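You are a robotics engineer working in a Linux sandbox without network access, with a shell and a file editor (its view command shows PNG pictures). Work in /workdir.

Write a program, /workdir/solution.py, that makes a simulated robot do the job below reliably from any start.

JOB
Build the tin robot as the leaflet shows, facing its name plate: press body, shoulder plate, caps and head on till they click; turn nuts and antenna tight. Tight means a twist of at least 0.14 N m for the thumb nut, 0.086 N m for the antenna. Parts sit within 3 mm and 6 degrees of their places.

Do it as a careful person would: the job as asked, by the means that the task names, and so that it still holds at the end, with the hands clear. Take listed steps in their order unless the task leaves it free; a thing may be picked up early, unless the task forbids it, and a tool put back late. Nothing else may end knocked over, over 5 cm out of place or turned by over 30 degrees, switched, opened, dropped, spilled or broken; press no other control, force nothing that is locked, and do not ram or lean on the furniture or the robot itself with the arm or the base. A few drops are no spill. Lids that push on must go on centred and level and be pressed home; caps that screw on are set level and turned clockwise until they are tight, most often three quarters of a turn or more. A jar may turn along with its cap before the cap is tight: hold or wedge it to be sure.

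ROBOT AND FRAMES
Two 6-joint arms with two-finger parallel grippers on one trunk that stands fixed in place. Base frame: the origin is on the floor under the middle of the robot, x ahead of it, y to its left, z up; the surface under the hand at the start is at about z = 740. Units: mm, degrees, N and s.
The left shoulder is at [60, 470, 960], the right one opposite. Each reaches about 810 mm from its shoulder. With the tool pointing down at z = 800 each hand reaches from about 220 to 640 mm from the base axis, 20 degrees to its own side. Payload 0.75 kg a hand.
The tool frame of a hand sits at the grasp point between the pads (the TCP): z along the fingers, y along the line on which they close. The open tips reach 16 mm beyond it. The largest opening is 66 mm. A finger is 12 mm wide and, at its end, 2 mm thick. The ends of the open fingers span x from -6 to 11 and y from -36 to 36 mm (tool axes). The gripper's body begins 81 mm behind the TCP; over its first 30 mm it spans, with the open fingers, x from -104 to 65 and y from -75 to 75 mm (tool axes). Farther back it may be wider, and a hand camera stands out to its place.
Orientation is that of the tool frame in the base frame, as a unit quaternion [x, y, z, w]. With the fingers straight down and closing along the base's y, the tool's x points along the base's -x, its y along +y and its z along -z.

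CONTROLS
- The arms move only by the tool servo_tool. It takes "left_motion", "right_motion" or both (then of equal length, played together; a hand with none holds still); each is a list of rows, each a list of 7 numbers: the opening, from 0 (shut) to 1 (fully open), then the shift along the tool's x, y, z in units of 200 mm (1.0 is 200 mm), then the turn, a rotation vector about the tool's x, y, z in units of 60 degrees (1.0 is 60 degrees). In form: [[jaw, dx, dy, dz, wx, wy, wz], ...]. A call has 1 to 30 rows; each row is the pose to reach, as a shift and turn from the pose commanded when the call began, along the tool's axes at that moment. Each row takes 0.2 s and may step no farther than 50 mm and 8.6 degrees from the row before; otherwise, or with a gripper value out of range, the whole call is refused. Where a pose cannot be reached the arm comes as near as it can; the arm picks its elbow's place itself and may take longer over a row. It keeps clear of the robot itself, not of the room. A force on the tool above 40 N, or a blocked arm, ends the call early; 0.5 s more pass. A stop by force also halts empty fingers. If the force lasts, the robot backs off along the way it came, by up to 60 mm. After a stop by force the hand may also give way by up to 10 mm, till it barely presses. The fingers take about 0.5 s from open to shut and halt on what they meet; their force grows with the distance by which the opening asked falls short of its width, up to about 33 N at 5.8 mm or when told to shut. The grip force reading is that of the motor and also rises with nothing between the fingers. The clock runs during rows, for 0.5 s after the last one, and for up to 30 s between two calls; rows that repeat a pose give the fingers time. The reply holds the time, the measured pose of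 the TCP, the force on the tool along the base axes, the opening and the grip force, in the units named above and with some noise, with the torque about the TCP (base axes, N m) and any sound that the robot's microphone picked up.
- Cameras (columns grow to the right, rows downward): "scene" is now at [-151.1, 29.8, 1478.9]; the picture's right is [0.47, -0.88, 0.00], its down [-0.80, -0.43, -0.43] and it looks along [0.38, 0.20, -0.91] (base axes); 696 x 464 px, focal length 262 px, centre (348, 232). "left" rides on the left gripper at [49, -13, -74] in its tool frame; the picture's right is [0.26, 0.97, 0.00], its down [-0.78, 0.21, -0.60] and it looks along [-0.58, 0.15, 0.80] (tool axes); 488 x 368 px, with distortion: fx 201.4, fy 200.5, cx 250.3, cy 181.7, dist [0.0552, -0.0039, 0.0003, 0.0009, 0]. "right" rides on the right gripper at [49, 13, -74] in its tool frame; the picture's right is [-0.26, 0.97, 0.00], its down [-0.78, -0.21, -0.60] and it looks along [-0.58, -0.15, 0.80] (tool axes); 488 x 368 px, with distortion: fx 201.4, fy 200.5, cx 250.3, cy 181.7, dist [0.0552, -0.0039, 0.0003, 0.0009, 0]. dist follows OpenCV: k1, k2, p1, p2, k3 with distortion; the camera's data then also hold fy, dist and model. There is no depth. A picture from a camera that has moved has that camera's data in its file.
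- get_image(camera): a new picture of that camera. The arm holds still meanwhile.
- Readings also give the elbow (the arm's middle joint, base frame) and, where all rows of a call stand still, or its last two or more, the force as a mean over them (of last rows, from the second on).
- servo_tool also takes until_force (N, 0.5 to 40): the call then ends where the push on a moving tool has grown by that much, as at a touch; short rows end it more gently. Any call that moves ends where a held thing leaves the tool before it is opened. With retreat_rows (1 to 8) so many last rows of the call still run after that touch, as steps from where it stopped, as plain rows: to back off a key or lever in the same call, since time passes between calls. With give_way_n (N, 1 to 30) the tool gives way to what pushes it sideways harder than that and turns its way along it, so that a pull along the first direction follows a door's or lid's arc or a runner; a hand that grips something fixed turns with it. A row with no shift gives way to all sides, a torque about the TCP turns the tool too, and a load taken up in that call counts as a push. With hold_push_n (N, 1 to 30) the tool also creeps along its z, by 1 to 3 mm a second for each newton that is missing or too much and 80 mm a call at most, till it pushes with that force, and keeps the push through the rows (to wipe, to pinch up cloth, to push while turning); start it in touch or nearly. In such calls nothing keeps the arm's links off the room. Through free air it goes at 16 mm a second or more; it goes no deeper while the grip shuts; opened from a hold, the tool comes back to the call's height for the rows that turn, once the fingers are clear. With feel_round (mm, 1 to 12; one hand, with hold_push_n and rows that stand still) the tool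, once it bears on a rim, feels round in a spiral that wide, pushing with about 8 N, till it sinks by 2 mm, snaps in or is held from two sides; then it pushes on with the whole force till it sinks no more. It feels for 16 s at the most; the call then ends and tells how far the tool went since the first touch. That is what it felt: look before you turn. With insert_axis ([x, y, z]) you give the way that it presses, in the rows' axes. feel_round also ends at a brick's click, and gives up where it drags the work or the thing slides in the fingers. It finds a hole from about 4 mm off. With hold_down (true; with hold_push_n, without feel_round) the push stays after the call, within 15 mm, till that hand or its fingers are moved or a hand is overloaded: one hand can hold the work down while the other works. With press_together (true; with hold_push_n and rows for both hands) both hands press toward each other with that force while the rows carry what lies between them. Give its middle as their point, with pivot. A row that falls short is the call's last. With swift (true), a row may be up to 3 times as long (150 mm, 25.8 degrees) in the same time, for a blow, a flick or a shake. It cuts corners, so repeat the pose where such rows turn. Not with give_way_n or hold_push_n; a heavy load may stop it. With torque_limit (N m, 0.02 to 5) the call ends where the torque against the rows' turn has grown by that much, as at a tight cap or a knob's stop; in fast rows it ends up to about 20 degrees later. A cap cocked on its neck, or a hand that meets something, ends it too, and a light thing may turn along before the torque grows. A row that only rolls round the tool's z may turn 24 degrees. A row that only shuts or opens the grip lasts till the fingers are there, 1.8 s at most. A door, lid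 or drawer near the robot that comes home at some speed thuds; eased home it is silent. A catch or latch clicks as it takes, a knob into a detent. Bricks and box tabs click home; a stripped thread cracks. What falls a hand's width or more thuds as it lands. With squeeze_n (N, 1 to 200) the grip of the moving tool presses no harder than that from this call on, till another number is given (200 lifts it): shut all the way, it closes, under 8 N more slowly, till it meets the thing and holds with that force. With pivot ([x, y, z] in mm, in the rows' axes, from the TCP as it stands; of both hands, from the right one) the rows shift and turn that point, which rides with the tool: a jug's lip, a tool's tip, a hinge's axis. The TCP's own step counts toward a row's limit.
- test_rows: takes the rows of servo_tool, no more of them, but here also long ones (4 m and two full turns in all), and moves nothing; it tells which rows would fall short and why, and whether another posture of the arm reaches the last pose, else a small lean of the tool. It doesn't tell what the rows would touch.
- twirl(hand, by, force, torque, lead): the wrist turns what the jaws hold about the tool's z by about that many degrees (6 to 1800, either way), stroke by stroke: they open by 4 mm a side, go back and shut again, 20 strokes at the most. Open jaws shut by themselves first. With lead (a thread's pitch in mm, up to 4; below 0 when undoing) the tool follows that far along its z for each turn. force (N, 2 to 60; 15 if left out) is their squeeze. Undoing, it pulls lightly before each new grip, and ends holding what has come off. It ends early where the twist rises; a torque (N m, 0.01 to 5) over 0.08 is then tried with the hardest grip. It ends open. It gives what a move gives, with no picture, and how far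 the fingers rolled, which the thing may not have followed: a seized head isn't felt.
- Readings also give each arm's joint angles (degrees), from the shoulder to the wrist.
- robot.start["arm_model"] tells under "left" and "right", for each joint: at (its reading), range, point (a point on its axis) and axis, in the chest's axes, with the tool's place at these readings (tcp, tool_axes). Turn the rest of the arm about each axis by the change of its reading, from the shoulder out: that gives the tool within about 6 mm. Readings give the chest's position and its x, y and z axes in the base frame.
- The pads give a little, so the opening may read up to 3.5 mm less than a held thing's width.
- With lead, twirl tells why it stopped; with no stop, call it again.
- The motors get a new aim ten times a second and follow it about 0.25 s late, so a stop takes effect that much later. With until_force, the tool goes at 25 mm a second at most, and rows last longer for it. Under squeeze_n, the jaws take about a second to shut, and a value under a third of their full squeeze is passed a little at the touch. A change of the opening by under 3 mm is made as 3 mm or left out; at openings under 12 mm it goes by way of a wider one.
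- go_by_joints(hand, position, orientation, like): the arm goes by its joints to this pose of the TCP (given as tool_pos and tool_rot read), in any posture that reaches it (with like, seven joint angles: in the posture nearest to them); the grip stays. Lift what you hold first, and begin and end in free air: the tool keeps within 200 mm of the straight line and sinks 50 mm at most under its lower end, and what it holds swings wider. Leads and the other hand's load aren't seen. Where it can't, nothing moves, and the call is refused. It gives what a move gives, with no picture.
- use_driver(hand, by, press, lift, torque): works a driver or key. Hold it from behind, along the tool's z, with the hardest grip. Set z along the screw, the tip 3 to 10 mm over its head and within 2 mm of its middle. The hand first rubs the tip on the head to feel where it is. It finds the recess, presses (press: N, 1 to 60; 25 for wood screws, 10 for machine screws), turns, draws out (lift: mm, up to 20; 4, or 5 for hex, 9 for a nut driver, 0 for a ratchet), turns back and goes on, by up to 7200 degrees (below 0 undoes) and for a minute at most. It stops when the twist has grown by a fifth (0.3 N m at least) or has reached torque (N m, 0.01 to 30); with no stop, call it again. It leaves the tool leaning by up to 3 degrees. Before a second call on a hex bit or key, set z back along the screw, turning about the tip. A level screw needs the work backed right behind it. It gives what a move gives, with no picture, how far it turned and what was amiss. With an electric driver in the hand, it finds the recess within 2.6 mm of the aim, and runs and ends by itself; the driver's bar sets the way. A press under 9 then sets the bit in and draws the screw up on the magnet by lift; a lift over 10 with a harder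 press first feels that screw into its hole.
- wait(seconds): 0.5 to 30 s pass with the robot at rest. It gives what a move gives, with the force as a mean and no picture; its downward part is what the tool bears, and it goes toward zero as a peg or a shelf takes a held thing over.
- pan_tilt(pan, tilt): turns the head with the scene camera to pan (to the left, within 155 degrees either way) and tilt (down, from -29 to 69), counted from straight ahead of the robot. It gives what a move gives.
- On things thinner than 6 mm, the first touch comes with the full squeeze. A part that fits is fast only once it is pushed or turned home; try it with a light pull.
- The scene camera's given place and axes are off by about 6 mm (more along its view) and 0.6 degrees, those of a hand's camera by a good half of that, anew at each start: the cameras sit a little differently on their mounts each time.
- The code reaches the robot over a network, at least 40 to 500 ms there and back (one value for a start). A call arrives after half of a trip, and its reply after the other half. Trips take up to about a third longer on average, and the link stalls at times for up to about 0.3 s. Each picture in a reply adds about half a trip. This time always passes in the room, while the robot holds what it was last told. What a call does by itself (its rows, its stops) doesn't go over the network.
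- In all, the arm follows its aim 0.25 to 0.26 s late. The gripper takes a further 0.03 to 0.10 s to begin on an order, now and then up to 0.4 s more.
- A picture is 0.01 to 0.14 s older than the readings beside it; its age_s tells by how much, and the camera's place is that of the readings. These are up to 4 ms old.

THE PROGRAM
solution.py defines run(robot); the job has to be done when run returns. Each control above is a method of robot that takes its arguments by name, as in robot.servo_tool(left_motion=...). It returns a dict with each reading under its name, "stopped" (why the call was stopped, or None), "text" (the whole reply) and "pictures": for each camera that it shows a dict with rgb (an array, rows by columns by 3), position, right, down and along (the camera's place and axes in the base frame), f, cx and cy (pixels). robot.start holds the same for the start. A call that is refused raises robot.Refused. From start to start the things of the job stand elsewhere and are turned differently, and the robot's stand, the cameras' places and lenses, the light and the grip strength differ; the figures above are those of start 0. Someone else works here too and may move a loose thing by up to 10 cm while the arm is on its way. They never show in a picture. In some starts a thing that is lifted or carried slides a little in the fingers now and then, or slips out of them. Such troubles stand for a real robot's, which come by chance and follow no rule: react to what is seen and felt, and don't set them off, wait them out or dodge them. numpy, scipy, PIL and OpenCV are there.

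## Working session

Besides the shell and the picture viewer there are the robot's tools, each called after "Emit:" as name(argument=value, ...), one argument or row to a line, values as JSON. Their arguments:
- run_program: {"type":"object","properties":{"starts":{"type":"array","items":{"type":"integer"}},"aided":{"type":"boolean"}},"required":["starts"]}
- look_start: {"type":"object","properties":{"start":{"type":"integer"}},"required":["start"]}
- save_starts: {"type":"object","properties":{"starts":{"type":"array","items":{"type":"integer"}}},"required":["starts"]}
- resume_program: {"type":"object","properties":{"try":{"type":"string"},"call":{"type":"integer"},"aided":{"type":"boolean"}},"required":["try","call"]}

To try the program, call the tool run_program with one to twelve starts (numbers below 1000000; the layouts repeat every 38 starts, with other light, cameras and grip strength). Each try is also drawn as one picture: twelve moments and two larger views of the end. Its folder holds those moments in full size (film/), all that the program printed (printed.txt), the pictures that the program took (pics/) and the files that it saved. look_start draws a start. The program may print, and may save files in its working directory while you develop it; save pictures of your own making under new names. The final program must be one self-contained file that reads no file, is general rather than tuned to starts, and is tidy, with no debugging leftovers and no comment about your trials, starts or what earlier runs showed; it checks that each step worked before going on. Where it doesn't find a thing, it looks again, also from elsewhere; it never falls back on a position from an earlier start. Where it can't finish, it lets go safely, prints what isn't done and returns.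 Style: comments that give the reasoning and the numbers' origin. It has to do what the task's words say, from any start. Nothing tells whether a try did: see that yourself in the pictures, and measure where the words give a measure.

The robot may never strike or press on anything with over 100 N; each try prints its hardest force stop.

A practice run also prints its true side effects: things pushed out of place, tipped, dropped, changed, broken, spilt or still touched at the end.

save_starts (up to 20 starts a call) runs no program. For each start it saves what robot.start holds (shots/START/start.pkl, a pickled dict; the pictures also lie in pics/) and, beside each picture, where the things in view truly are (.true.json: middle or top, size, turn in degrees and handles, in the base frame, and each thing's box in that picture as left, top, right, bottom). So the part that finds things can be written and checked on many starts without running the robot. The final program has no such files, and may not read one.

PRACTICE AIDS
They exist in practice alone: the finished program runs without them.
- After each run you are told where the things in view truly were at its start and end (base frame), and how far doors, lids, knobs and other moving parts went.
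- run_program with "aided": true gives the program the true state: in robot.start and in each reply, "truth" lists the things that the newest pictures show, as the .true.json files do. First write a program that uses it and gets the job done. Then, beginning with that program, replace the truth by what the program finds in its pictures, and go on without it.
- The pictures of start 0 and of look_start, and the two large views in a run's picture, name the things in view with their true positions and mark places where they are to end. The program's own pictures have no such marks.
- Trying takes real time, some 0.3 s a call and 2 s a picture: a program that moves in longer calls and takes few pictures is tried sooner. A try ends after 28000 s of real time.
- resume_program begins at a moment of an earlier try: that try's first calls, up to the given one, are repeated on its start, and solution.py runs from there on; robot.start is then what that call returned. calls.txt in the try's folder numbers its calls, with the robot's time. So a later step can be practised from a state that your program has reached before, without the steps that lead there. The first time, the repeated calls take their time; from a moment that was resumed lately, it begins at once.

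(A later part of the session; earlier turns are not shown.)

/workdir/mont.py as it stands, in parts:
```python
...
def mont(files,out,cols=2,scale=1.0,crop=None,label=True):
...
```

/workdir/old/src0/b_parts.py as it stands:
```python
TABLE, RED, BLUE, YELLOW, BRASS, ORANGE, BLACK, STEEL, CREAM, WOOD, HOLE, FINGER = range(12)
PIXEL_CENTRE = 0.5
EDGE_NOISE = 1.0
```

```bash
cd /workdir && grep -v ' blob ' runs/064_start74/out.txt | cut -c1-220 | head -70; cat xp.py
```

```text
6 lead [432.72 463.05 752.  ] 22 0 ['stand', 'foot', 'foot', 'leg']
8 CHECKPOINT view real 10
8     fit l motor 0.78/53 jump 0.8
8   found motor [413.82 464.09 757.1 ] [ 0. -0.  1.] -13.09
8 lead [385.64 330.56 752.  ] 21 1 ['stand', 'foot', 'foot', 'leg']
10 CHECKPOINT view real 14
10     fit l motor 0.78/84 jump 2.4
10     fit l leg 0.83/45 jump 0.3
10   found leg [376.15 331.53 763.25] [ 0. -0.  1.] -1.10
10 lead [280.83 353.89 752.  ] 20 1 ['stand', 'foot', 'foot', 'leg']
12 CHECKPOINT view real 18
12     fit l motor 0.79/20 leg 0.69/33 jump 0.7
12     fit l foot 0.83/102 jump 0.2
12   found foot [281.76 364.19 748.45] [ 0. -0.  1.] 151.06
12 lead [312.7  154.73 752.  ] 19 1 ['stand', 'foot', 'leg', 'hip']
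14 CHECKPOINT view real 22
14     fit l hip 0.82/200 jump 0.4
14   found hip [322.23 166.55 745.5 ] [ 0. -0.  1.] 4.76
14     fit l leg 0.76/32 jump 0.1
14   found leg [343.97  12.23 763.25] [-0.  0.  1.] -0.93
14     fit l ring 0.75/45 jump 0.1
14   found ring [343.28  80.45 745.4 ] [ 0. -0.  1.] 0.48
14     fit l cap 0.85/15 jump 0.1
14   found cap [455.58  83.94 747.84] [0. 0. 1.] 0.79
14 lead [458.01 201.61 752.  ] 15 5 ['stand', 'foot', 'nut', 'nut']
16 CHECKPOINT view real 26
16     fit l cap 0.86/8 jump 0.1
16   way round stand 85.73 42.52
16     fit l stand 0.73/185 jump 0.7
16   found stand [463.91 214.91 791.24] [-0. -0.  1.] 61.77
16     fit l antenna 0.62/32 jump 0.1
16   found antenna [587.16 123.55 747.28] [-0.    0.99 -0.14] 92.72
16 lead [449.4  62.4 752. ] 12 5 ['foot', 'nut', 'nut', 'body']
18 CHECKPOINT view real 30
18     fit l stand 0.73/134 leg 0.71/62 antenna 0.61/36 cap 0.86/16 jump 1.1
18     fit l crown 0.86/24 jump 0.1
18   found crown [536.34 -56.99 745.  ] [ 0. -0.  1.] 0.71
18     fit l nut 0.85/30 jump 0.2
18   found nut [596.91 171.55 747.2 ] [0. 0. 1.] -2.50
18     fit l cap 0.85/18 jump 0.1
18   found cap [461.71  -3.69 747.84] [-0. -0.  1.] 1.03
18 lead [451.11 -24.73 752.  ] 11 6 ['foot', 'nut', 'body', 'rack']
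20 CHECKPOINT view real 34
20     fit l antenna 0.61/57 crown 0.86/26 cap 0.85/26 cap 0.85/21 jump 4.5
20     fit l head 0.78/97 jump 0.2
20   found head [522.34  42.2  760.79] [-0.  1.  0.] 152.37
20     fit l arm 0.79/75 jump 0.1
20   found arm [ 382.05 -112.27  747.9 ] [ 0. -0.  1.] 44.04
20 lead [ 549.68 -244.11  752.  ] 6 6 ['foot', 'nut', 'body', 'rack']
23 CHECKPOINT view real 41
23     fit r crown 0.84/37 jump 0.3
23     fit r shoulder 0.76/216 jump 0.8
23   found shoulder [ 559.95 -234.2   757.7 ] [-0.  0.  1.] 169.10
23 lead [ 564.87 -277.46  752.  ] 6 7 ['foot', 'nut', 'body', 'rack']
25 CHECKPOINT view real 43
25     fit r shoulder 0.75/234 crown 0.86/25 jump 1.6
25 lead [ 331.96 -261.25  752.  ] 5 6 ['foot', 'nut', 'body', 'rack']
27 CHECKPOINT view real 47
27     fit r arm 0.57/9 leg 0.00/0 ring 0.00/0 jump 1.0
27     fit r arm 0.71/55 jump 0.4
27   found arm [ 336.   -252.88  747.91] [0. 0. 1.] -62.27
27 lead [582.16 287.73 752.  ] 4 6 ['foot', 'nut', 'body', 'rack']
30 CHECKPOINT view real 52
30     fit l antenna 0.68/54 nut 0.85/28 jump 1.6
30   way round rack 125.48 56.53
30     fit l key 0.76/51 panel 0.82/47 rack 0.82/107 jump 1.1
30   found rack [583.02 294.51 753.29] [-0.  0.  1.] -81.58
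30     fit l nut 0.84/43 jump 0.4
30   found nut [563.73 418.13 747.2 ] [0. 0. 1.] -6.01
30 lead [738.64 401.94 752.  ] 4 7 ['foot', 'body']
# helpers for experiments
import dev
from dev import *
import pickle as _p
class G: every={}; n=0; t0=time.time(); quiet=False
def note(*a):
    if not G.quiet: open('out.txt','a').write('%d '%G.n+' '.join('%.2f'%x if isinstance(x,float) else str(x) for x in a)+'\n')
def note_joints(arm):
    if G.quiet: return
    import re
    T,ax,pt=arm.linkage.frames(arm.q); M=np.array(eval(re.search(arm.side+r'_ft_torque: (\[.*?\])',arm.text).group(1)))
    tau=np.cross(ax,T[:3,3]-pt)@arm.force/1000+ax@M
    open('joints.txt','a').write(' '.join('%.3f'%x for x in np.r_[G.n,arm.side=='left',arm.sure,arm.q,arm.aim,arm.lean,tau])+'\n')
def note_fit(sc,viewers,views,parts,found,seen,jump):
    if G.quiet: return
    note('    fit',''.join(v.side[0] for v in viewers),' '.join('%s %.2f/%d'%(p.kind,found[p],seen[p]) for p in parts),'jump %.1f'%jump)
    for v,S in zip(viewers,views): cv2.imwrite('ov_%04d%s.jpg'%(G.n,v.side[0]),overlay(S,2,False))
def note_drafts(view,blob,best):
    note('    blob',len(blob),view.ground(blob.mean(0),12)[0][:2].round(),' | '.join('%s %s %d g%d q%.2f l%d'%(d.part.kind,'xyz'[np.abs(d.rest[2,:3]).argmax()]+'+-'[int(d.rest[2,:3].sum()<0)],heading((d.P@inv(d.rest))[:3,0]),d.gain,d.quality,d.lead) for d in sorted(best,key=lambda d:-d.lead)[:3]))
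def note_error(e):
    if not isinstance(e,Trouble):
        import traceback; note('EXCEPTION',traceback.format_exc())
def note_view(sc,arm,point):
    if not G.quiet: sc.truth=sc.robot.truth; save(sc,'view',point)
def note_stage(sc,tag):
    if G.quiet: return
    sc.truth=sc.robot.truth; save(sc,tag)
    k=tag.split()[-1]
    if sc.truth and tag.startswith('done'):
        for cam in ('left',): 
            note('   truth',[(np.round(to_step(inv(truth_pose(st)[1])@truth_pose(t)[1]),1).tolist()) for st in sc.truth if st['name']=='robot stand' for t in sc.truth if NAME.get(t['name'])==k and t['foot_top_z'][0]>750])
def report(sc):
    seen={}
    def grab(cam):
        sc.robot.get_image(camera=cam)
        for t in sc.robot.truth or []: seen[t['name'],tuple(np.round(t['centre']))]=t
    grab('scene'); st=sc.built('stand')
    for arm,yaw,z in ((sc.left,0,200),(sc.right,0,200)):
        p=st.T[:3,3]+z*Z; f=heading(p-arm.linkage.shoulder)
        for pitch,d in product((45,30,60),(200,240,280)):
            q=arm.posture(sc.aimed(arm,p,downward(p,f+yaw,pitch),d,(0,-.5)))
            if q is not None and sc.gaps(arm,arm.balls(q),sc.obstacles()).min()>15:
                sc.travel(arm,q,66); grab(arm.side); sc.park(arm); break
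    json.dump(list(seen.values()),open('final.json','w'))
for _k in ('note_error','note_stage','note','note_joints','note_fit','note_drafts','note_view'): setattr(dev,_k,globals()[_k])
class Rec:
    "wraps the robot: counts calls and logs"
    def __init__(s,robot,n0=0): s.r=robot; s.start=robot.start; s.Refused=robot.Refused; G.n=n0; s.truth=robot.start.get('truth'); s.log=open('log.txt','a'); s.last=robot.start
    def __getattr__(s,k):
        f=getattr(s.r,k)
        def call(**kw):
            t0=time.time()
            try: r=f(**kw)
            except s.Refused as e:
                note('REFUSED',k,e); raise
            G.n+=1; s.last=r
            if r.get('truth'):
                s.truth=r['truth']
                for t in r['truth']: G.every[t['name'],tuple(np.round(t['centre']))]=t
            t=r['text']; s.log.write('#%d %s %s real %.1f\n%s\n'%(G.n,k,{a:(b if 'motion' not in a else len(b)) for a,b in kw.items()},time.time()-t0,t if k!='get_image' else '')); s.log.flush()
            extra=[l for l in t.split('\n') if l and k!='get_image' and not l.startswith(('time_s','left_','right_','chest','head pan','left joints allow','right joints allow'))]
            if extra: note('  >>',k,' | '.join(extra)[:400])
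            return r
        return call
class _P(_p.Pickler):
    def persistent_id(s,o):
        if isinstance(o,Rec): return 'robot'
        if o is Finder.UNKNOWN: return 'unknown'
        if isinstance(o,Shape):
            for k,v in SHAPES.items():
                if o is v: return 'shape:'+k
        if isinstance(o,Grip):
            for k,v in GRIPS.items():
                if o in v: return 'grip:%s:%d'%(k,v.index(o))
class _U(_p.Unpickler):
    def persistent_load(s,i): return s.robot if i=='robot' else Finder.UNKNOWN if i=='unknown' else SHAPES[i[6:]] if i[0]=='s' else GRIPS[i.split(':')[1]][int(i.split(':')[2])]
def save(obj,tag='',point=None):
    obj.point=point
    for a in obj.arms: a.picture.maps={}
    _P(open('ck_%d.pkl'%G.n,'wb')).dump((G.n,obj)); note('CHECKPOINT',tag,'real %.0f'%(time.time()-G.t0))
def load(path,robot=None):
    u=_U(open('/workdir/runs/'+path,'rb')); u.robot=robot; G.n,obj=u.load()
    new=[Step(*s) for s in STEPS]
    for a,b in zip(getattr(obj,'steps',[]),new):
        a.__dict__.update({k:v for k,v in b.__dict__.items() if k not in('part','spin','done','begun')}); a.__dict__.setdefault('begun',False)
    for a in obj.arms: a.__dict__.setdefault('clicked',False); a.__dict__.setdefault('calls',0); a.picture.maps={}
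    if hasattr(obj.left,'grasp') and not hasattr(obj.left.grasp.grip,'flat'): obj.left.grasp.grip.flat=False; obj.left.grasp.grip.short=0
    for p in obj.kit: p.__dict__.setdefault('ups',RESTS[p.kind][:1]); p.__dict__.setdefault('doubted',False); p.__dict__.setdefault('misses',0); p.__dict__.setdefault('whence',np.zeros(3))
    return obj
def stub(sc,things,extra=()):
    for n,T in [truth_pose(t) for t in things if t['name'] in NAME]+list(extra):
        if n not in('key','panel'): sc.lay(Part(n),T)
def hull(pts): return ConvexHull(np.array(pts,float)).equations
class Aided(Builder):
    def seek(s,arm,part):
        c=[truth_pose(t)[1] for t in s.robot.truth if NAME.get(t['name'])==part.kind]
        note('SEEK',part.kind,len(c))
        if c and part.host is None: s.lay(part,min(c,key=lambda T:np.linalg.norm(T[:3,3]-part.T[:3,3])))
        s.fit([arm],[part],(12,8,4,2),30)
def setup4(robot):
    sc=Aided(robot); R=lambda k,up,x,y,yaw:(k,shift(x,y)@turn(Z,yaw)@resting(SHAPES[k],np.array(up,float)))
    things=json.load(open('/workdir/shots/4/pics/000_scene.true.json'))['things']
    stub(sc,things,[R('shoulder',Z,328.4,-37.9,65),R('head',Y,364+3,-385-7,-30),R('cap',Z,534,-101,0),R('cap',Z,640,-215,0),R('antenna',Y,594,-110,66),R('rack',Z,635.3,361.8,-84)])
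    rack=sc.parts[-1]
    for n,T in [truth_pose(t) for t in things]:
        if n in('key','panel'): sc.put(Part(n),rack,inv(rack.T)@T,[1,.5,.5,2,1,1])
    sc.parts[0].built=True
    sc.fixtures=[(shift(712,156,740),LEAFLET)]; sc.table=hull([(270,-620),(270,790),(980,790),(980,-620)])
    sc.steps=[Step(*s) for s in STEPS]
    return sc
def nearest(sc,step):
    step.part=min((p for p in sc.parts if p.kind==step.kind and not p.built),key=lambda p:np.linalg.norm(p.centre-sc.left.linkage.shoulder))
def do(sc,k):
    step=sc.steps[k]; nearest(sc,step); sc.fetch(step.part,sc.final_grasps(step)); save(sc,'held %d %s'%(k,step.kind))
    v=sc.put_on(step); save(sc,'in %d'%k)
    if step.finish=='screw': sc.screw(step)
    else:
        if step.finish=='press': sc.press(step)
        sc.leave(step,v)
    save(sc,'done %d %s'%(k,step.kind))
def why(sc,arm,part,g,P=None,obs=None):
    P=part.T if P is None else P; T=sc.tool_for(P,g); q=arm.posture(T)
    if q is None: return 'ik'
    way=[q]+[arm.posture(U,q,2.0) for U in (T@shift(0,0,-20),T@shift(0,0,-sc.BACK),raised(T,30))]
    if any(p is None for p in way): return 'ik2'
    b=np.concatenate([arm.balls(p,g.gape) for p in way[:3]])
    o=['low %.1f self %.1f'%(b[:,2].min()-740,part.shape.gaps(apply(inv(P),b[:,:3]),b[:,3]).min())]
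    for p in sc.parts:
        d=p.shape.gaps(apply(inv(p.T),b[:,:3]),b[:,3]).min()
        if d<6 and p is not part: o.append('%s %.1f'%(p.kind,d))
    o.append('fix %.1f'%min(s.gaps(apply(inv(U),b[:,:3]),b[:,3]).min() for U,s in sc.fixtures)); o.append('tab %.1f'%(b[:,2]-b[:,3]-740)[b[:,3]>=5].min())
    return ' '.join(o)
def why_seat(sc,step,g):
    arm=sc.left; out=[]
    for spin in range(0,360,max(REPEAT.get(step.kind,360),90)):
        way=[arm.posture(sc.goal(step,d,spin)@g.H,None,3.) for d in (step.gates[0]+20,step.gates[0],step.gates[0]/2,0)]
        if any(q is None for q in way): out.append('ik'); continue
        b=np.concatenate([arm.balls(q,g.grip.width+6) for q in way])
        out.append(str([(p.kind,round(float(d),1)) for p in sc.parts if p is not step.part for d in [p.shape.gaps(apply(inv(p.T),b[:,:3]),b[:,3]).min()] if d<4]))
    return out
def dry(sc,verbose=True):
    fin=lambda g:g.grip.final and not g.tilt; moves=0; fails=[]; t0=time.time()
    site=sc.choose_site(); st=sc.built('stand'); cor=sc.corridor(st.T[:2,3],site)
    if np.linalg.norm(site-st.T[:2,3])>=25:
        for p in sc.loose():
            if sc.within(p,cor):
                try: a,g,P=sc.next_move(p,[g for g in grasps(p.kind) if fin(g)],cor); sc.lay(p,P); moves+=1
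                except Trouble as e: fails.append('clear '+p.kind)
        sc.lay(st,shift(*(site-st.T[:2,3]))@st.T)
    clear=moves
    for step in sc.steps:
        nearest(sc,step); t=time.time(); f=sc.final_grasps(step); p=step.part
        try:
            for n in range(5):
                a,g,P=sc.next_move(p,f)
                if verbose: print(step.kind,a.side,g.grip.centre,g.spin,g.tilt,p.centre,P is not None and P[:3,3],'%.1f'%(time.time()-t))
                if P is None: break
                sc.lay(p,P); moves+=1
            else: fails.append('loop '+p.kind)
        except Trouble as e:
            fails.append(p.kind)
            if verbose:
                print(e,p.centre,time.time()-t)
                for g in grasps(p.kind):
                    if (g.tilt==0 or p.T[2,2]<.5 and abs(g.tilt) in (40,50)) and g.spin%180==0 and verbose>1: print('    ',g.grip.centre,g.spin,g.tilt,[why(sc,a,p,g) for a in sc.arms],why_seat(sc,step,g) if g.tilt==0 else '')
        sc.put(p,sc.built(step.host),step.seat,np.ones(6)); p.built=True
    return site,clear,moves,fails,round(time.time()-t0)
def tr(robot,name,sc=None):
    robot.get_image(camera='right'); 
    note('TRUTH',[(t['centre'],t['yaw'],t['tilt'],t['foot_top_z']) for t in robot.truth if name in t['name']])
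```

```bash
cd /workdir && sed -n 250,304p src/g_find.py; grep -v ' blob ' runs/064_start74/out.txt | cut -c1-220 | sed -n 71,130p
```

```text
                    note('  found', part.kind, part.centre, part.T[2, :3], heading(part.T[:3, 0]))
                elif part:
                    hunches.append((draft.lead, part, part.T))
                    self.forget(part)
        return next((spot for _, spot, wanted in blobs(rest) if wanted and self.missing()), None)

    def adopt(self, arm, draft, seen):
        """Takes the draft for a known part of its kind that should be near there, or else for a missing one."""
        kin = [part for part in self.kit if part.kind == draft.part.kind and part.host is None and part not in seen]
        spot = apply(draft.P, draft.part.shape.centre)
        kin = [part for part in kin if part.guess and np.linalg.norm(part.centre - spot) < 45] + [part for part in kin if not part.guess]
        if not kin:
            return None
        part, saved = kin[0], self.belief.save()
        before = dict(vars(part))
        self.lay(part, draft.P, 25, 10)
        family = [member for member in self.kit if member.root is part]
        if part.kind in ('stand', 'rack'):
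            draft.lead = self.way_round(arm, part, family)
        # The right shape has some 70 to 85 % of its edges in the picture, a wrong one up to 55 %.
        if self.fit([arm], family, (4, 2))[part] > 0.6:
            part.doubted = not part.built
            return part
        self.belief.restore(saved)
        vars(part).update(before)
        return None

    def way_round(self, arm, part, family):
        """The stand's plate and the rack's block are alike end for end, and steel takes on the colours round it.

        So the edges decide which way they face. Returns by how much; a wrong way wins by 6 points at the most."""
        start, ways, scores = self.belief.save(), [part.links, part.links + [turn(Z, 180)]], []
        for part.links in ways:
            sightings = self.sightings(arm, family)
            self.belief.fit(sightings, (4, 2))
            scores.append(sum((2 * s.support - 1) * s.seen for s in sightings))
            self.belief.restore(start)
        part.links = ways[np.argmax(scores)]
        note('  way round', part.kind, *scores)
        return np.ptp(scores)

    def viewpoint(self, arm, point, yaws, pitches):
        facing = heading(point - arm.linkage.shoulder)
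        for yaw, pitch, distance in product(yaws, pitches, (225, 255, 290)):
            q = arm.posture(self.aimed(arm, point, downward(point, facing + yaw, pitch), distance, (0, -0.4)))
            if q is not None and self.gaps(arm, arm.balls(q, Arm.FULL), self.obstacles(), ()).min() > 15:
                return q
        return None

    def inspect(self, point, aside=False):
        """Looks at a point from above, then from round about, till it is clear what lies there."""
        arms = sorted((arm for arm in self.arms if not arm.held),
                      key=lambda arm: np.linalg.norm(point - arm.linkage.shoulder) + 120 * self.parked(arm))
        hunches, aslant, views = [], (30, 20, 10, 0, 40), 0
        angles = [((0, 25, -25), (0, 12, 25, 40)), ((60, 40), aslant), ((-60, -40), aslant),
32 CHECKPOINT view real 57
32     fit l foot 0.84/122 jump 1.0
32   found foot [733.92 415.71 748.43] [0. 0. 1.] 7.99
32 lead [748.99 375.62 752.  ] 3 8 ['body']
35 CHECKPOINT view real 60
35     fit l foot 0.84/127 jump 1.6
35 lead [529.45 593.68 752.  ] 2 7 ['body']
37 CHECKPOINT view real 63
37     fit l foot 0.00/0 nut 0.84/57 jump 0.2
39 CHECKPOINT view real 67
39     fit l body 0.84/106 jump 0.9
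39   found body [513.49 582.92 767.99] [-0.  1.  0.] 89.37
39 lead [513.49 582.92 767.99] 0 7 []
41 CHECKPOINT view real 69
41     fit l body 0.84/114 jump 0.6
41 lead [583.5  294.83 753.31] 0 6 []
43 CHECKPOINT view real 72
43     fit l rack 0.80/127 key 0.60/69 panel 0.72/45 motor 0.76/84 nut 0.83/20 jump 3.3
43 lead [279.48 361.41 748.45] 0 5 []
45 CHECKPOINT view real 76
45     fit l stand 0.64/211 foot 0.71/93 leg 0.77/17 nut 0.85/16 jump 1.9
45 lead [319.35 162.97 745.51] 0 4 []
47 CHECKPOINT view real 78
47     fit l hip 0.82/167 foot 0.68/104 leg 0.71/13 leg 0.66/75 ring 0.76/53 cap 0.00/0 cap 0.85/18 jump 1.7
47 lead [525.07  43.29 760.8 ] 0 2 []
49 CHECKPOINT view real 82
49     fit l stand 0.69/259 head 0.78/110 antenna 0.62/29 crown 0.84/47 cap 0.85/33 nut 0.82/20 jump 1.4
49 lead [ 336.15 -252.64  747.9 ] 0 1 []
52 CHECKPOINT view real 88
52     fit r shoulder 0.65/216 arm 0.78/53 jump 0.9
52 scene [-0.49 -0.58  2.42 -0.01 -0.51 -0.35] [656.4   96.88]
52 leaflet [655.79 107.62]
52 site [400. 220.] [400. 220.] [461.87 211.9 ] 61.82
52 move hip left [0.  0.  9.8] 0 0 0 [318.91 163.4  745.51] [365. 555. 740.]
55     fit l hip 0.80/263 jump 1.8
56   grasp miss [ 1.05  0.63  0.33 -0.12  0.15 -0.04] [ 0.2 -0.9  1.8] [ 0.01 -0.    0.04  0.03  0.02  0.01]
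59 CHECKPOINT TROUBLE the fingers shut to 0.0 mm on the hip real 98
62 site [400. 220.] [400. 220.] [462.11 212.03] 61.79
62 move hip left [0.  0.  9.8] 0 0 0 [320.38 163.84 745.52] [365. 555. 740.]
65     fit l hip 0.80/281 jump 0.4
66   grasp miss [-0.16 -0.23 -0.88  0.11  0.14  0.09] [ 0.4 -0.3  1.7] [-0.01 -0.03  0.02  0.11  0.07 -0.1 ]
69 CHECKPOINT TROUBLE the fingers shut to 0.0 mm on the hip real 108
72 site [400. 220.] [400. 220.] [462.13 212.03] 61.79
72 move hip left [0.  0.  9.8] 0 0 0 [320.6  163.63 745.53] [365. 555. 740.]
74     fit l hip 0.79/289 jump 0.5
75   grasp miss [ 1.    0.03 -0.94  0.12  0.01 -0.21] [ 0.6 -0.3  2.3] [ 0.01 -0.1   0.09  0.14  0.04 -0.05]
78 CHECKPOINT TROUBLE the fingers shut to 0.0 mm on the hip real 117
81 site [400. 220.] [400. 220.] [462.18 212.  ] 61.78
81 shove left [320.7  163.81 745.53] [ 0. 30.  0.] [[  0.   320.7 ]
 [  0.   167.41]
 [ -1.   762.2 ]]
84 CHECKPOINT TROUBLE no hand can get at the hip real 127
90 lead [312.25 161.7  752.  ] 1 0 ['hip']
93 CHECKPOINT view real 139
93     fit l stand 0.68/135 rack 0.83/49 key 0.74/17 leg 0.52/37 leg 0.71/32 ring 0.77/46 cap 0.86/15 jump 1.5
93     fit l hip 0.82/223 jump 0.2
95 CHECKPOINT view real 144
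95     fit l foot 0.70/100 leg 0.65/72 ring 0.75/52 cap 0.86/16 jump 1.0
95     fit l hip 0.82/161 jump 0.1
95   found hip [319.2  164.19 745.5 ] [0. 0. 1.] 4.97
```

```bash
cd /workdir && cat src/b_parts.py mont.py rp.py
```

```text
# ---------------------------------------------------------------------------
# The parts, as measured in close pictures. Each frame has its origin in the
# middle of the part's bottom, z up, the robot's front toward -y and its key
# side toward +x. Outlines are up to 0.8 mm under size, as the edges are bevelled.
# ---------------------------------------------------------------------------

TABLE, RED, BLUE, YELLOW, BRASS, ORANGE, BLACK, STEEL, CREAM, WOOD, HOLE, FINGER = range(12)
TABLE_Z = 740.0
PIXEL_CENTRE = 0.5
EDGE_NOISE = 1.0
SWELL, SLIDE = 0.4, 0.15
FOUND = 0.4
FRONT, REAR, RIGHT, LEFT, UNDER = turn(X, 90), turn(X, -90), turn(Y, 90), turn(Y, -90), turn(X, 180)
BOTH = (-1, 1)


def hole(diameter, x, y, z, weight=1.0):
    return Mark(circle(diameter / 2, 16), HOLE, shift(x, y, z), weight)


def wall(w, d, z0, z1, x, y):
    return box(w, d, z0, z1, BLUE, x, y, crease=0, outline=0)


def claw():
    a = np.array([-50, -20, 20, 60, 90, 120, 160, 200, 230]) * RAD
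    outline = np.c_[np.cos(a), np.sin(a)] * 13.8 + [0, -65.4]
    return Solid([(5, outline), (11, outline)], RED, crease=0, outline=0.3)


def dome(radius, z0, z1):
    a = np.array([0, 20, 40, 60, 80]) * RAD
    return [(0, radius)] + list(zip(z0 + (z1 - z0) * np.sin(a), radius * np.cos(a)))


def finger(side):
    """A finger with its pad at y = 0, in the tool's axes: a wedge, the bulge of its hinge, and its root."""
    mirror = np.diag([1.0, side, 1, 1])

    def section(x0, x1, y0, y1):
        return np.array([[x1, y1], [x0, y1], [x0, y0], [x1, y0]])

    root = section(-23, 24, 7.3, 25.8)
    return Shape(Solid([(-55, section(-26, 23, 6.8, 31)), (16.2, section(-1.3, 8.6, 0, 1.8))], FINGER, mirror, crease=0),
                 rod(19, 12, 25.8, FINGER, at=mirror @ shift(18, 0, -49.5) @ REAR, n=20, crease=0),
                 Solid([(-85, root), (-55, root)], FINGER, mirror, crease=0, outline=0))


FINGERS = {side: finger(side) for side in BOTH}
PALM = Shape(box(74, 150, -115, -81, FINGER), box(70, 50, -140, -81, FINGER, x=-69), box(70, 70, -220, -115, FINGER),
             box(30, 50, -100, -68, FINGER, x=50))
# The robot's own deck in the base frame, as far as test_rows reports it.
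DECK = Shape(box(600, 1200, 0, 837, BLACK, x=-121))
# The leaflet leans back by 30 degrees from its foot line, which lies along y; its prop is behind it.
LEAFLET = Shape(Solid([(0, rect(230, 440) + [110, 0]), (270, rect(8, 440) + [154, 0])], CREAM))
SHAPES = {
    'stand': Shape(box(129.1, 99.2, 2.5, 14.7, BLACK, corner=2, crease=0.3),
                   *[rod(5.6, 15, 100, STEEL, s * 22, 6, n=12) for s in BOTH],
                   *[rod(4.5, 15, 24, STEEL, s * 22, -18, n=12, outline=0.5) for s in BOTH]),
    'foot': Shape(box(31.4, 56.4, 0.6, 16, RED, corner=4.7), hole(7, 0, 11.6, 16), Mark(circle(3.5, 16), HOLE, shift(0, 11.6, 0.6) @ UNDER),
                  *[Mark(rect(22, 3), STEEL, shift(0, y, 16.3)) for y in (-9, -15, -21)]),
    'leg': Shape(rod(24, 0.5, 46, STEEL, crease=1), hole(6.7, 0, 0, 46), Mark(circle(3.35, 16), HOLE, shift(0, 0, 0.5) @ UNDER)),
    'hip': Shape(box(80, 56, 0, 4.3, YELLOW, corner=1), box(69, 45.1, 4.3, 11, YELLOW),
                 *[Mark(circle(3.35, 16), HOLE, shift(s * 22) @ face) for s in BOTH for face in (shift(0, 0, 11), UNDER)]),
    'nut': Shape(rod(19.4, 0.4, 14, BRASS), hole(6.5, 0, 0, 14), Mark(circle(3.25, 16), HOLE, shift(0, 0, 0.4) @ UNDER)),
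    'body': Shape(box(80, 56, 0, 72, BLUE, corner=3, hides=False), wall(74, 50, 26, 45.4, 0, 0), wall(74, 8.5, 45, 65, 0, -20.4),
                  *[wall(78, 3.8, 0, 72, 0, s * 26) for s in BOTH], *[wall(3.8, 54, 0, 72, s * 38, 0) for s in BOTH],
                  Mark(rect(12.6, 12.6), BRASS, shift(40, 3.8, 47.5) @ RIGHT), Mark(rect(12, 12), BLACK, shift(40.2, 3.8, 47.5) @ RIGHT, 0),
                  Mark(rect(40, 13), STEEL, shift(0, -28, 13.5) @ FRONT, 0), Mark(rect(44, 27), HOLE, shift(0, -28, 46.5) @ FRONT, 0),
                  Mark(rect(72.2, 48.4), BLUE, shift(0, 0, 72), 0.5), Mark(rect(72.2, 48.4), BLUE, UNDER, 0.5)),
    'motor': Shape(box(35.2, 25.3, 0.2, 34, BRASS), Mark(np.array([[2, -6], [14.2, 0], [2, 6]]), RED, shift(0, 0, 34)),
                   Mark(rect(5.7, 5.7), HOLE, shift(17.7, 0, 18.5) @ RIGHT),
                   Mark(circle(10), STEEL, shift(-6.2, -12.8, 18.8) @ FRONT, 0), Mark(circle(5.8), RED, shift(9.3, -12.8, 11) @ FRONT, 0)),
    'key': Shape(box(25.4, 36, -1.9, 1.9, STEEL, corner=9.4, at=FRONT), box(42, 3.6, -1.8, 1.8, STEEL, x=-33.7)),
    'panel': Shape(box(55.8, 3.8, 0, 35.2, CREAM),
                   *[Mark(rect(6.4, 6.4), colour, shift(x, -2, 8.8) @ FRONT)
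                     for x, colour in ((-13.3, RED), (-4.4, YELLOW), (13.3, BLUE))]),
    'rack': Shape(box(149.8, 44, 0, 14, WOOD, corner=1), box(7.5, 13.6, 14, 26.6, WOOD, 12.2, crease=0.2, outline=0.3)),
    'shoulder': Shape(box(124, 56, 6.2, 11.8, RED, corner=5), box(72, 48, 0, 6.2, RED, outline=0.3, crease=0),
                      *[box(8, 8, 11.8, 27.6, STEEL, s * 52) for s in BOTH],
                      *[rod(5.2, 27.6, 35.4, STEEL, s * 52, n=12) for s in BOTH],
                      rod(18.5, 11.8, 21.1, STEEL), box(11.8, 11.8, 21.1, 32.8, STEEL)),
    'arm': Shape(box(20.8, 22.7, 0, 15.8, BLUE, corner=2.8), Mark(rect(8.9, 8.9), HOLE, shift(0, 0, 15.8)),
                 rod(14.3, 11.4, 54, STEEL, at=shift(0, 0, 8) @ FRONT, n=12, outline=0.4, crease=0), claw()),
    'cap': Shape(lathe(dome(10.5, 8.4, 15.8), YELLOW, crease=0), Mark(circle(3, 16), HOLE, UNDER, 0.5)),
    'ring': Shape(rod(29.8, 0.6, 10, BLACK), Mark(circle(10), BLACK, shift(0, 0, 10)), hole(19, 0, 0, 10.2, 0)),
    'head': Shape(box(47.8, 41.6, 0, 37, BLUE, corner=4.5), rod(5.3, 37, 54.8, STEEL, n=12),
                  *[rod(13.1, 23.9, 26.9, RED, at=shift(0, 0, 20.3) @ side, n=16) for side in (LEFT, RIGHT)],
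                  *[Mark(circle(5.5, 12), YELLOW, shift(s * 11, -20.8, 24) @ FRONT, 0) for s in BOTH],
                  Mark(rect(28, 7), HOLE, shift(0, -20.8, 8.5) @ FRONT, 0), Mark(rect(12.6, 12.6), HOLE, UNDER, 0.5)),
    'crown': Shape(lathe([(0, 15.7), (8.4, 15.7), (10, 13.8)], ORANGE), hole(6.1, 0, 0, 10), Mark(circle(3.05, 16), HOLE, UNDER)),
    'antenna': Shape(rod(17.4, 0.3, 13.6, STEEL), rod(2.8, 13.6, 38, STEEL, n=8, crease=0), ball(9.4, 41, RED),
                     Mark(circle(3.3, 16), HOLE, UNDER)),
}

TWINS = ('foot', 'leg', 'nut', 'arm', 'cap')
RACKED = {'key': (55, 0, 23), 'panel': (-39.5, 0, 4)}       # Where these two stand in the rack's slot.
# After how many degrees about its z a part looks the same again; ROUND parts are tried in steps of 15.
ROUND = 15
REPEAT = {'stand': 360, 'leg': ROUND, 'nut': ROUND, 'cap': ROUND, 'ring': ROUND, 'crown': ROUND, 'antenna': ROUND,
          'hip': 180, 'shoulder': 180}
ENDS_ALIKE = ('leg', 'nut', 'ring')
SWINGING = ('head', 'arm')      # Their square holes leave them some 5 degrees of play each way.
# The directions of each part that can be upward as it lies on the table, first the one in which such a kit is
# laid out. The antenna's ball sinks by 8 degrees, and the head can also lie aslant on its rod's tip.
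RESTS = {'stand': [Z], 'rack': [Z], 'foot': [Z, -Z, X, -X], 'leg': [Z, Y], 'hip': [Z, -Z], 'nut': [Z, Y],
         'body': [Y, Z, -Y, -Z, X, -X], 'motor': [Z, Y, -Y, X, -X, -Z], 'key': [Y], 'panel': [-Y, Y, Z],
         'shoulder': [Z], 'arm': [Z, -Z], 'cap': [Z, Y, -Z], 'ring': [Z, Y], 'crown': [Z, -Z, Y],
         'head': [Y, -Y, Z, X, -X] + [unit(up) for s in BOTH for up in ((0, s, -1.02), (s, 0, -1.19))],
         'antenna': [turn(X, -8)[:3, 1], Z]}


def resting(shape, up):
    """The pose of a shape on the table, with its direction `up` upward and its middle over the origin."""
    R = turn(np.cross(up, Z) if abs(up[2]) < 0.9999 else X, angle_between(up, Z))
    # The outlines of standing parts begin just above their bottoms, where the edges are bevelled.
    bottom = 0 if up[2] > 0.999 and shape.low[2] >= 0 else apply(R, shape.vertices)[:, 2].min()
    return shift(*-apply(R, shape.centre)[:2], TABLE_Z - bottom) @ R


def settled(shape, P):
    """Where a part comes to rest when it is let go at P: one that leans a little rocks upright."""
    up = P[2, :3]
    if not 0.9 < up[2] < 0.9999:
        return P
    R = turn(np.cross(P[:3, 2], Z), angle_between(up, Z)) @ P
    return pose([*P[:2, 3], TABLE_Z], R)
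import sys,cv2,numpy as np
def mont(files,out,cols=2,scale=1.0,crop=None,label=True):
    ims=[]
    for f in files:
        im=cv2.imread(f) if isinstance(f,str) else f
        if crop: im=im[crop[1]:crop[3],crop[0]:crop[2]]
        im=cv2.resize(im,None,fx=scale,fy=scale,interpolation=cv2.INTER_CUBIC if scale>=1 else cv2.INTER_AREA)
        if label and isinstance(f,str): cv2.putText(im,'/'.join(f.split('/')[-3:]).replace('pics/',''),(2,12),0,0.45,(0,255,255),1)
        ims.append(im)
    h=max(i.shape[0] for i in ims); w=max(i.shape[1] for i in ims)
    rows=(len(ims)+cols-1)//cols
    M=np.zeros((rows*h,cols*w,3),np.uint8)
    for k,i in enumerate(ims):
        M[k//cols*h:k//cols*h+i.shape[0],k%cols*w:k%cols*w+i.shape[1]]=i
    cv2.imwrite(out,M)
if __name__=='__main__':
    mont(sys.argv[4:],sys.argv[1],int(sys.argv[2]),float(sys.argv[3]))
def pic(d,n):
    import glob
    k=sum('get_image' in l for l in open('/workdir/runs/%s/calls.txt'%d) if int(l.split()[0])<=n)
    return sorted((f for f in glob.glob('/workdir/runs/%s/pics/*.png'%d) if not f.split('/')[-1].startswith('000_')),key=lambda f:int(f.split('/')[-1].split('_')[0]))[k-1]
from dry import *
import glob
from PIL import Image
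def survey(s): return glob.glob('/workdir/runs/06[123]_start%d'%(4180+s))[0]
def frames(run):
    return sorted((f for f in glob.glob(run+'/pics/*.png') if 'scene' not in f and '/000_' not in f),key=lambda f:int(f.split('/')[-1].split('_')[0]))
def at(sc,f):
    d=json.load(open(f[:-4]+'.json')); d['rgb']=np.array(Image.open(f).convert('RGB'))
    arm=sc.left if 'left' in f.split('/')[-1] else sc.right
    arm.picture=Picture(d,arm.picture.table_tint); T=arm.picture.read@inv(arm.told_mount)
    q=[q for q in arm.linkage.solve(T) if q[4]>0][0]; arm.refine(q,T); arm.opening=66.; arm.other.tool.q=sc.rest_posture(arm.other)
    return arm
def top(sc,label='',hands=(),k=.62):
    im=np.full((int(900*k),int(1400*k),3),235,np.uint8); px=lambda P:np.int32(np.c_[(800-P[:,1])*k,(900-P[:,0])*k])
    g=np.stack(np.meshgrid(np.arange(0,900,10),np.arange(-600,800,10)),-1).reshape(-1,2)
    for p in px(g[sc.beyond_table(g)<0]): cv2.circle(im,tuple(map(int,p)),4,(200,225,200),-1)
    col={RED:(0,0,220),BLUE:(220,80,0),YELLOW:(0,190,220),BRASS:(0,150,180),ORANGE:(0,120,255),BLACK:(40,40,40),STEEL:(150,150,150),CREAM:(190,230,240),WOOD:(90,140,190),FINGER:(0,0,0)}
    for T,sh in sc.fixtures[1:]+[(p.T,p.shape) for p in sc.parts]:
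        for so in sh.solids: cv2.fillConvexPoly(im,cv2.convexHull(px(apply(T,so.vertices))),col[so.colour])
    for p in sc.parts:
        if p.kind in('body','head','stand'): cv2.arrowedLine(im,*map(tuple,px(apply(p.T,[p.shape.centre,p.shape.centre+(60*Z if p.kind!='stand' else -70*Y)])).tolist()),(255,0,255),1)
    for a in sc.arms: cv2.circle(im,tuple(px(a.linkage.shoulder[None])[0].tolist()),10,(0,0,0),2)
    for b in hands:
        for p,r in zip(px(b),b[:,3]): cv2.circle(im,tuple(map(int,p)),int(r*k),(0,0,0),1)
    cv2.putText(im,str(label),(5,20),0,.7,(0,0,0),2); return im
```

```bash
cd /workdir && cat > t.py <<'E'
from mont import *
import glob
print(sorted(glob.glob('runs/064_start74/ov_00[5-7]*')))
mont(['runs/064_start74/ov_0055l.jpg','runs/064_start74/ov_0065l.jpg'],'v/a.png',2,0.8)
E
python t.py; grep -A22 '^#5[67] ' runs/064_start74/log.txt | grep '#\|left_' | cut -c1-150; grep -v ' blob ' runs/064_start44/out.txt | cut -c1-200 | sed -n '/ site /,$p' | head -60
```

```text
['runs/064_start74/ov_0052r.jpg', 'runs/064_start74/ov_0055l.jpg', 'runs/064_start74/ov_0065l.jpg', 'runs/064_start74/ov_0074l.jpg']
#56 servo_tool {'left_motion': 8} real 1.6
left_tool_pos: [320.0, 170.8, 772.0]
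left_tool_rot: [-0.098, 0.995, 0.004, -0.014]
left_contact_force: [0.2, -0.9, 1.8]
left_ft_torque: [0.09, 0.04, 0.01]
left_opening: 56.9
left_gripper_force: 0.1
left_joint angles: [48.5, 29.2, 0.0, 108.3, 1.6, 43.9, 58.5]
left_elbow: [191.1, 322.0, 1193.0]
#57 servo_tool {'left_motion': 1} real 0.7
left_tool_pos: [319.9, 170.7, 771.3]
left_tool_rot: [-0.098, 0.995, 0.003, -0.014]
left_contact_force: [0.9, -0.6, 2.3]
left_mean force: [0.44, -0.12, 1.75]
left_ft_torque: [0.01, 0.01, -0.03]
left_opening: 0.0
left_gripper_force: 24.3
left_joint angles: [48.5, 29.3, 0.0, 108.4, 1.6, 43.6, 58.4]
left_elbow: [191.9, 321.2, 1193.0]
78 site [360. 210.] [360. 210.] [506.33  44.14] -13.12
78 move foot left [0. 0. 9.] 0 0 0 [406.99 247.61 748.42] [440. 405. 740.]
80     fit l foot 0.84/202 jump 1.4
81   grasp miss [ 1.05 -0.65 -5.49 -0.04  0.11 -0.15] [-4.4  2.6 14.7] [ 0.04 -0.12  0.02  0.    0.12  0.08]
82 CHECKPOINT TROUBLE the fingers met something on the way to the foot real 145
85 site [360. 210.] [360. 210.] [506.47  44.24] -13.13
85 move foot left [0. 0. 9.] 0 0 0 [407.8  247.36 748.43] [440. 405. 740.]
88     fit l foot 0.85/201 jump 0.7
89   grasp miss [ 2.13 -1.15 -5.26 -0.01  0.23  0.02] [-3.5  1.9 16.1] [ 0.11 -0.24  0.07  0.03  0.24  0.12]
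90 CHECKPOINT TROUBLE the fingers met something on the way to the foot real 152
93 site [360. 210.] [360. 210.] [506.51  44.24] -13.14
93 move foot left [0. 0. 9.] 0 0 0 [407.83 247.47 748.43] [440. 405. 740.]
95     fit l foot 0.84/205 jump 0.7
96   grasp miss [-0.04 -0.92 -5.46  0.2   0.03  0.09] [-3.4  3.3 19.1] [ 0.11 -0.36  0.05  0.12  0.36  0.04]
97 CHECKPOINT TROUBLE the fingers met something on the way to the foot real 159
100 site [360. 210.] [360. 210.] [506.55  44.24] -13.14
100 shove left [407.6  247.2  748.43] [ 15.   -25.98   0.  ] [[  0.   409.4 ]
 [ -0.   244.08]
 [ -1.   762.2 ]]
102 CHECKPOINT TROUBLE no hand can get at the foot real 168
109 lead [432.58 200.31 752.  ] 1 0 ['foot']
111 CHECKPOINT view real 177
111     fit l stand 0.64/156 rack 0.83/122 body 0.00/0 key 0.69/31 panel 0.81/59 leg 0.00/0 leg 0.75/29 jump 0.9
111     fit l foot 0.82/123 jump 0.1
111   found foot [434.88 202.31 748.46] [-0.  0.  1.] -27.32
111 lead [434.88 202.31 748.46] 0 1 []
113 CHECKPOINT view real 183
113     fit l stand 0.62/187 key 0.61/35 foot 0.79/107 motor 0.81/54 leg 0.81/13 nut 0.85/32 jump 1.6
113 site [360. 210.] [360. 210.] [506.79  44.06] -13.15
113 move foot left [0. 0. 9.] 0 0 0 [435.1  202.   748.43] [440. 405. 740.]
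115     fit l foot 0.84/209 jump 1.3
116   grasp miss [ 0.83  0.26  3.36  0.09  0.04 -0.07] [ 1.1 -0.4  1.9] [ 0.09 -0.27  0.12  0.15  0.24  0.02]
119     fit l foot 0.56/244 jump 5.0
119     fit l foot 0.48/240 jump 3.6
119     fit l foot 0.28/256 jump 2.9
119     fit l foot 0.48/241 jump 3.2
119     fit l foot 0.34/210 jump 4.0
119     fit l foot 0.55/243 jump 3.5
119     fit l foot 0.46/248 jump 4.3
119     fit l foot 0.27/256 jump 3.0
119     fit l foot 0.51/242 jump 4.0
119     fit l foot 0.34/212 jump 3.2
119     fit l foot 0.55/248 jump 4.1
119     fit l foot 0.48/240 jump 3.9
119     fit l foot 0.29/229 jump 3.3
119     fit l foot 0.46/236 jump 3.8
119     fit l foot 0.44/229 jump 2.9
119     fit l foot 0.48/236 jump 3.5
119   in hand [ 0.85  1.    3.59 -2.41  2.11 -0.71] 56.50
121     fit l foot 0.56/246 jump 1.1
121     fit l foot 0.49/239 jump 2.0
121     fit l foot 0.30/252 jump 2.0
121     fit l foot 0.49/238 jump 3.1
121     fit l foot 0.46/226 jump 1.8
121     fit l foot 0.55/245 jump 1.8
121     fit l foot 0.46/249 jump 3.3
121     fit l foot 0.29/260 jump 0.9
121     fit l foot 0.56/243 jump 3.0
121     fit l foot 0.29/206 jump 1.8
121     fit l foot 0.55/247 jump 2.8
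```

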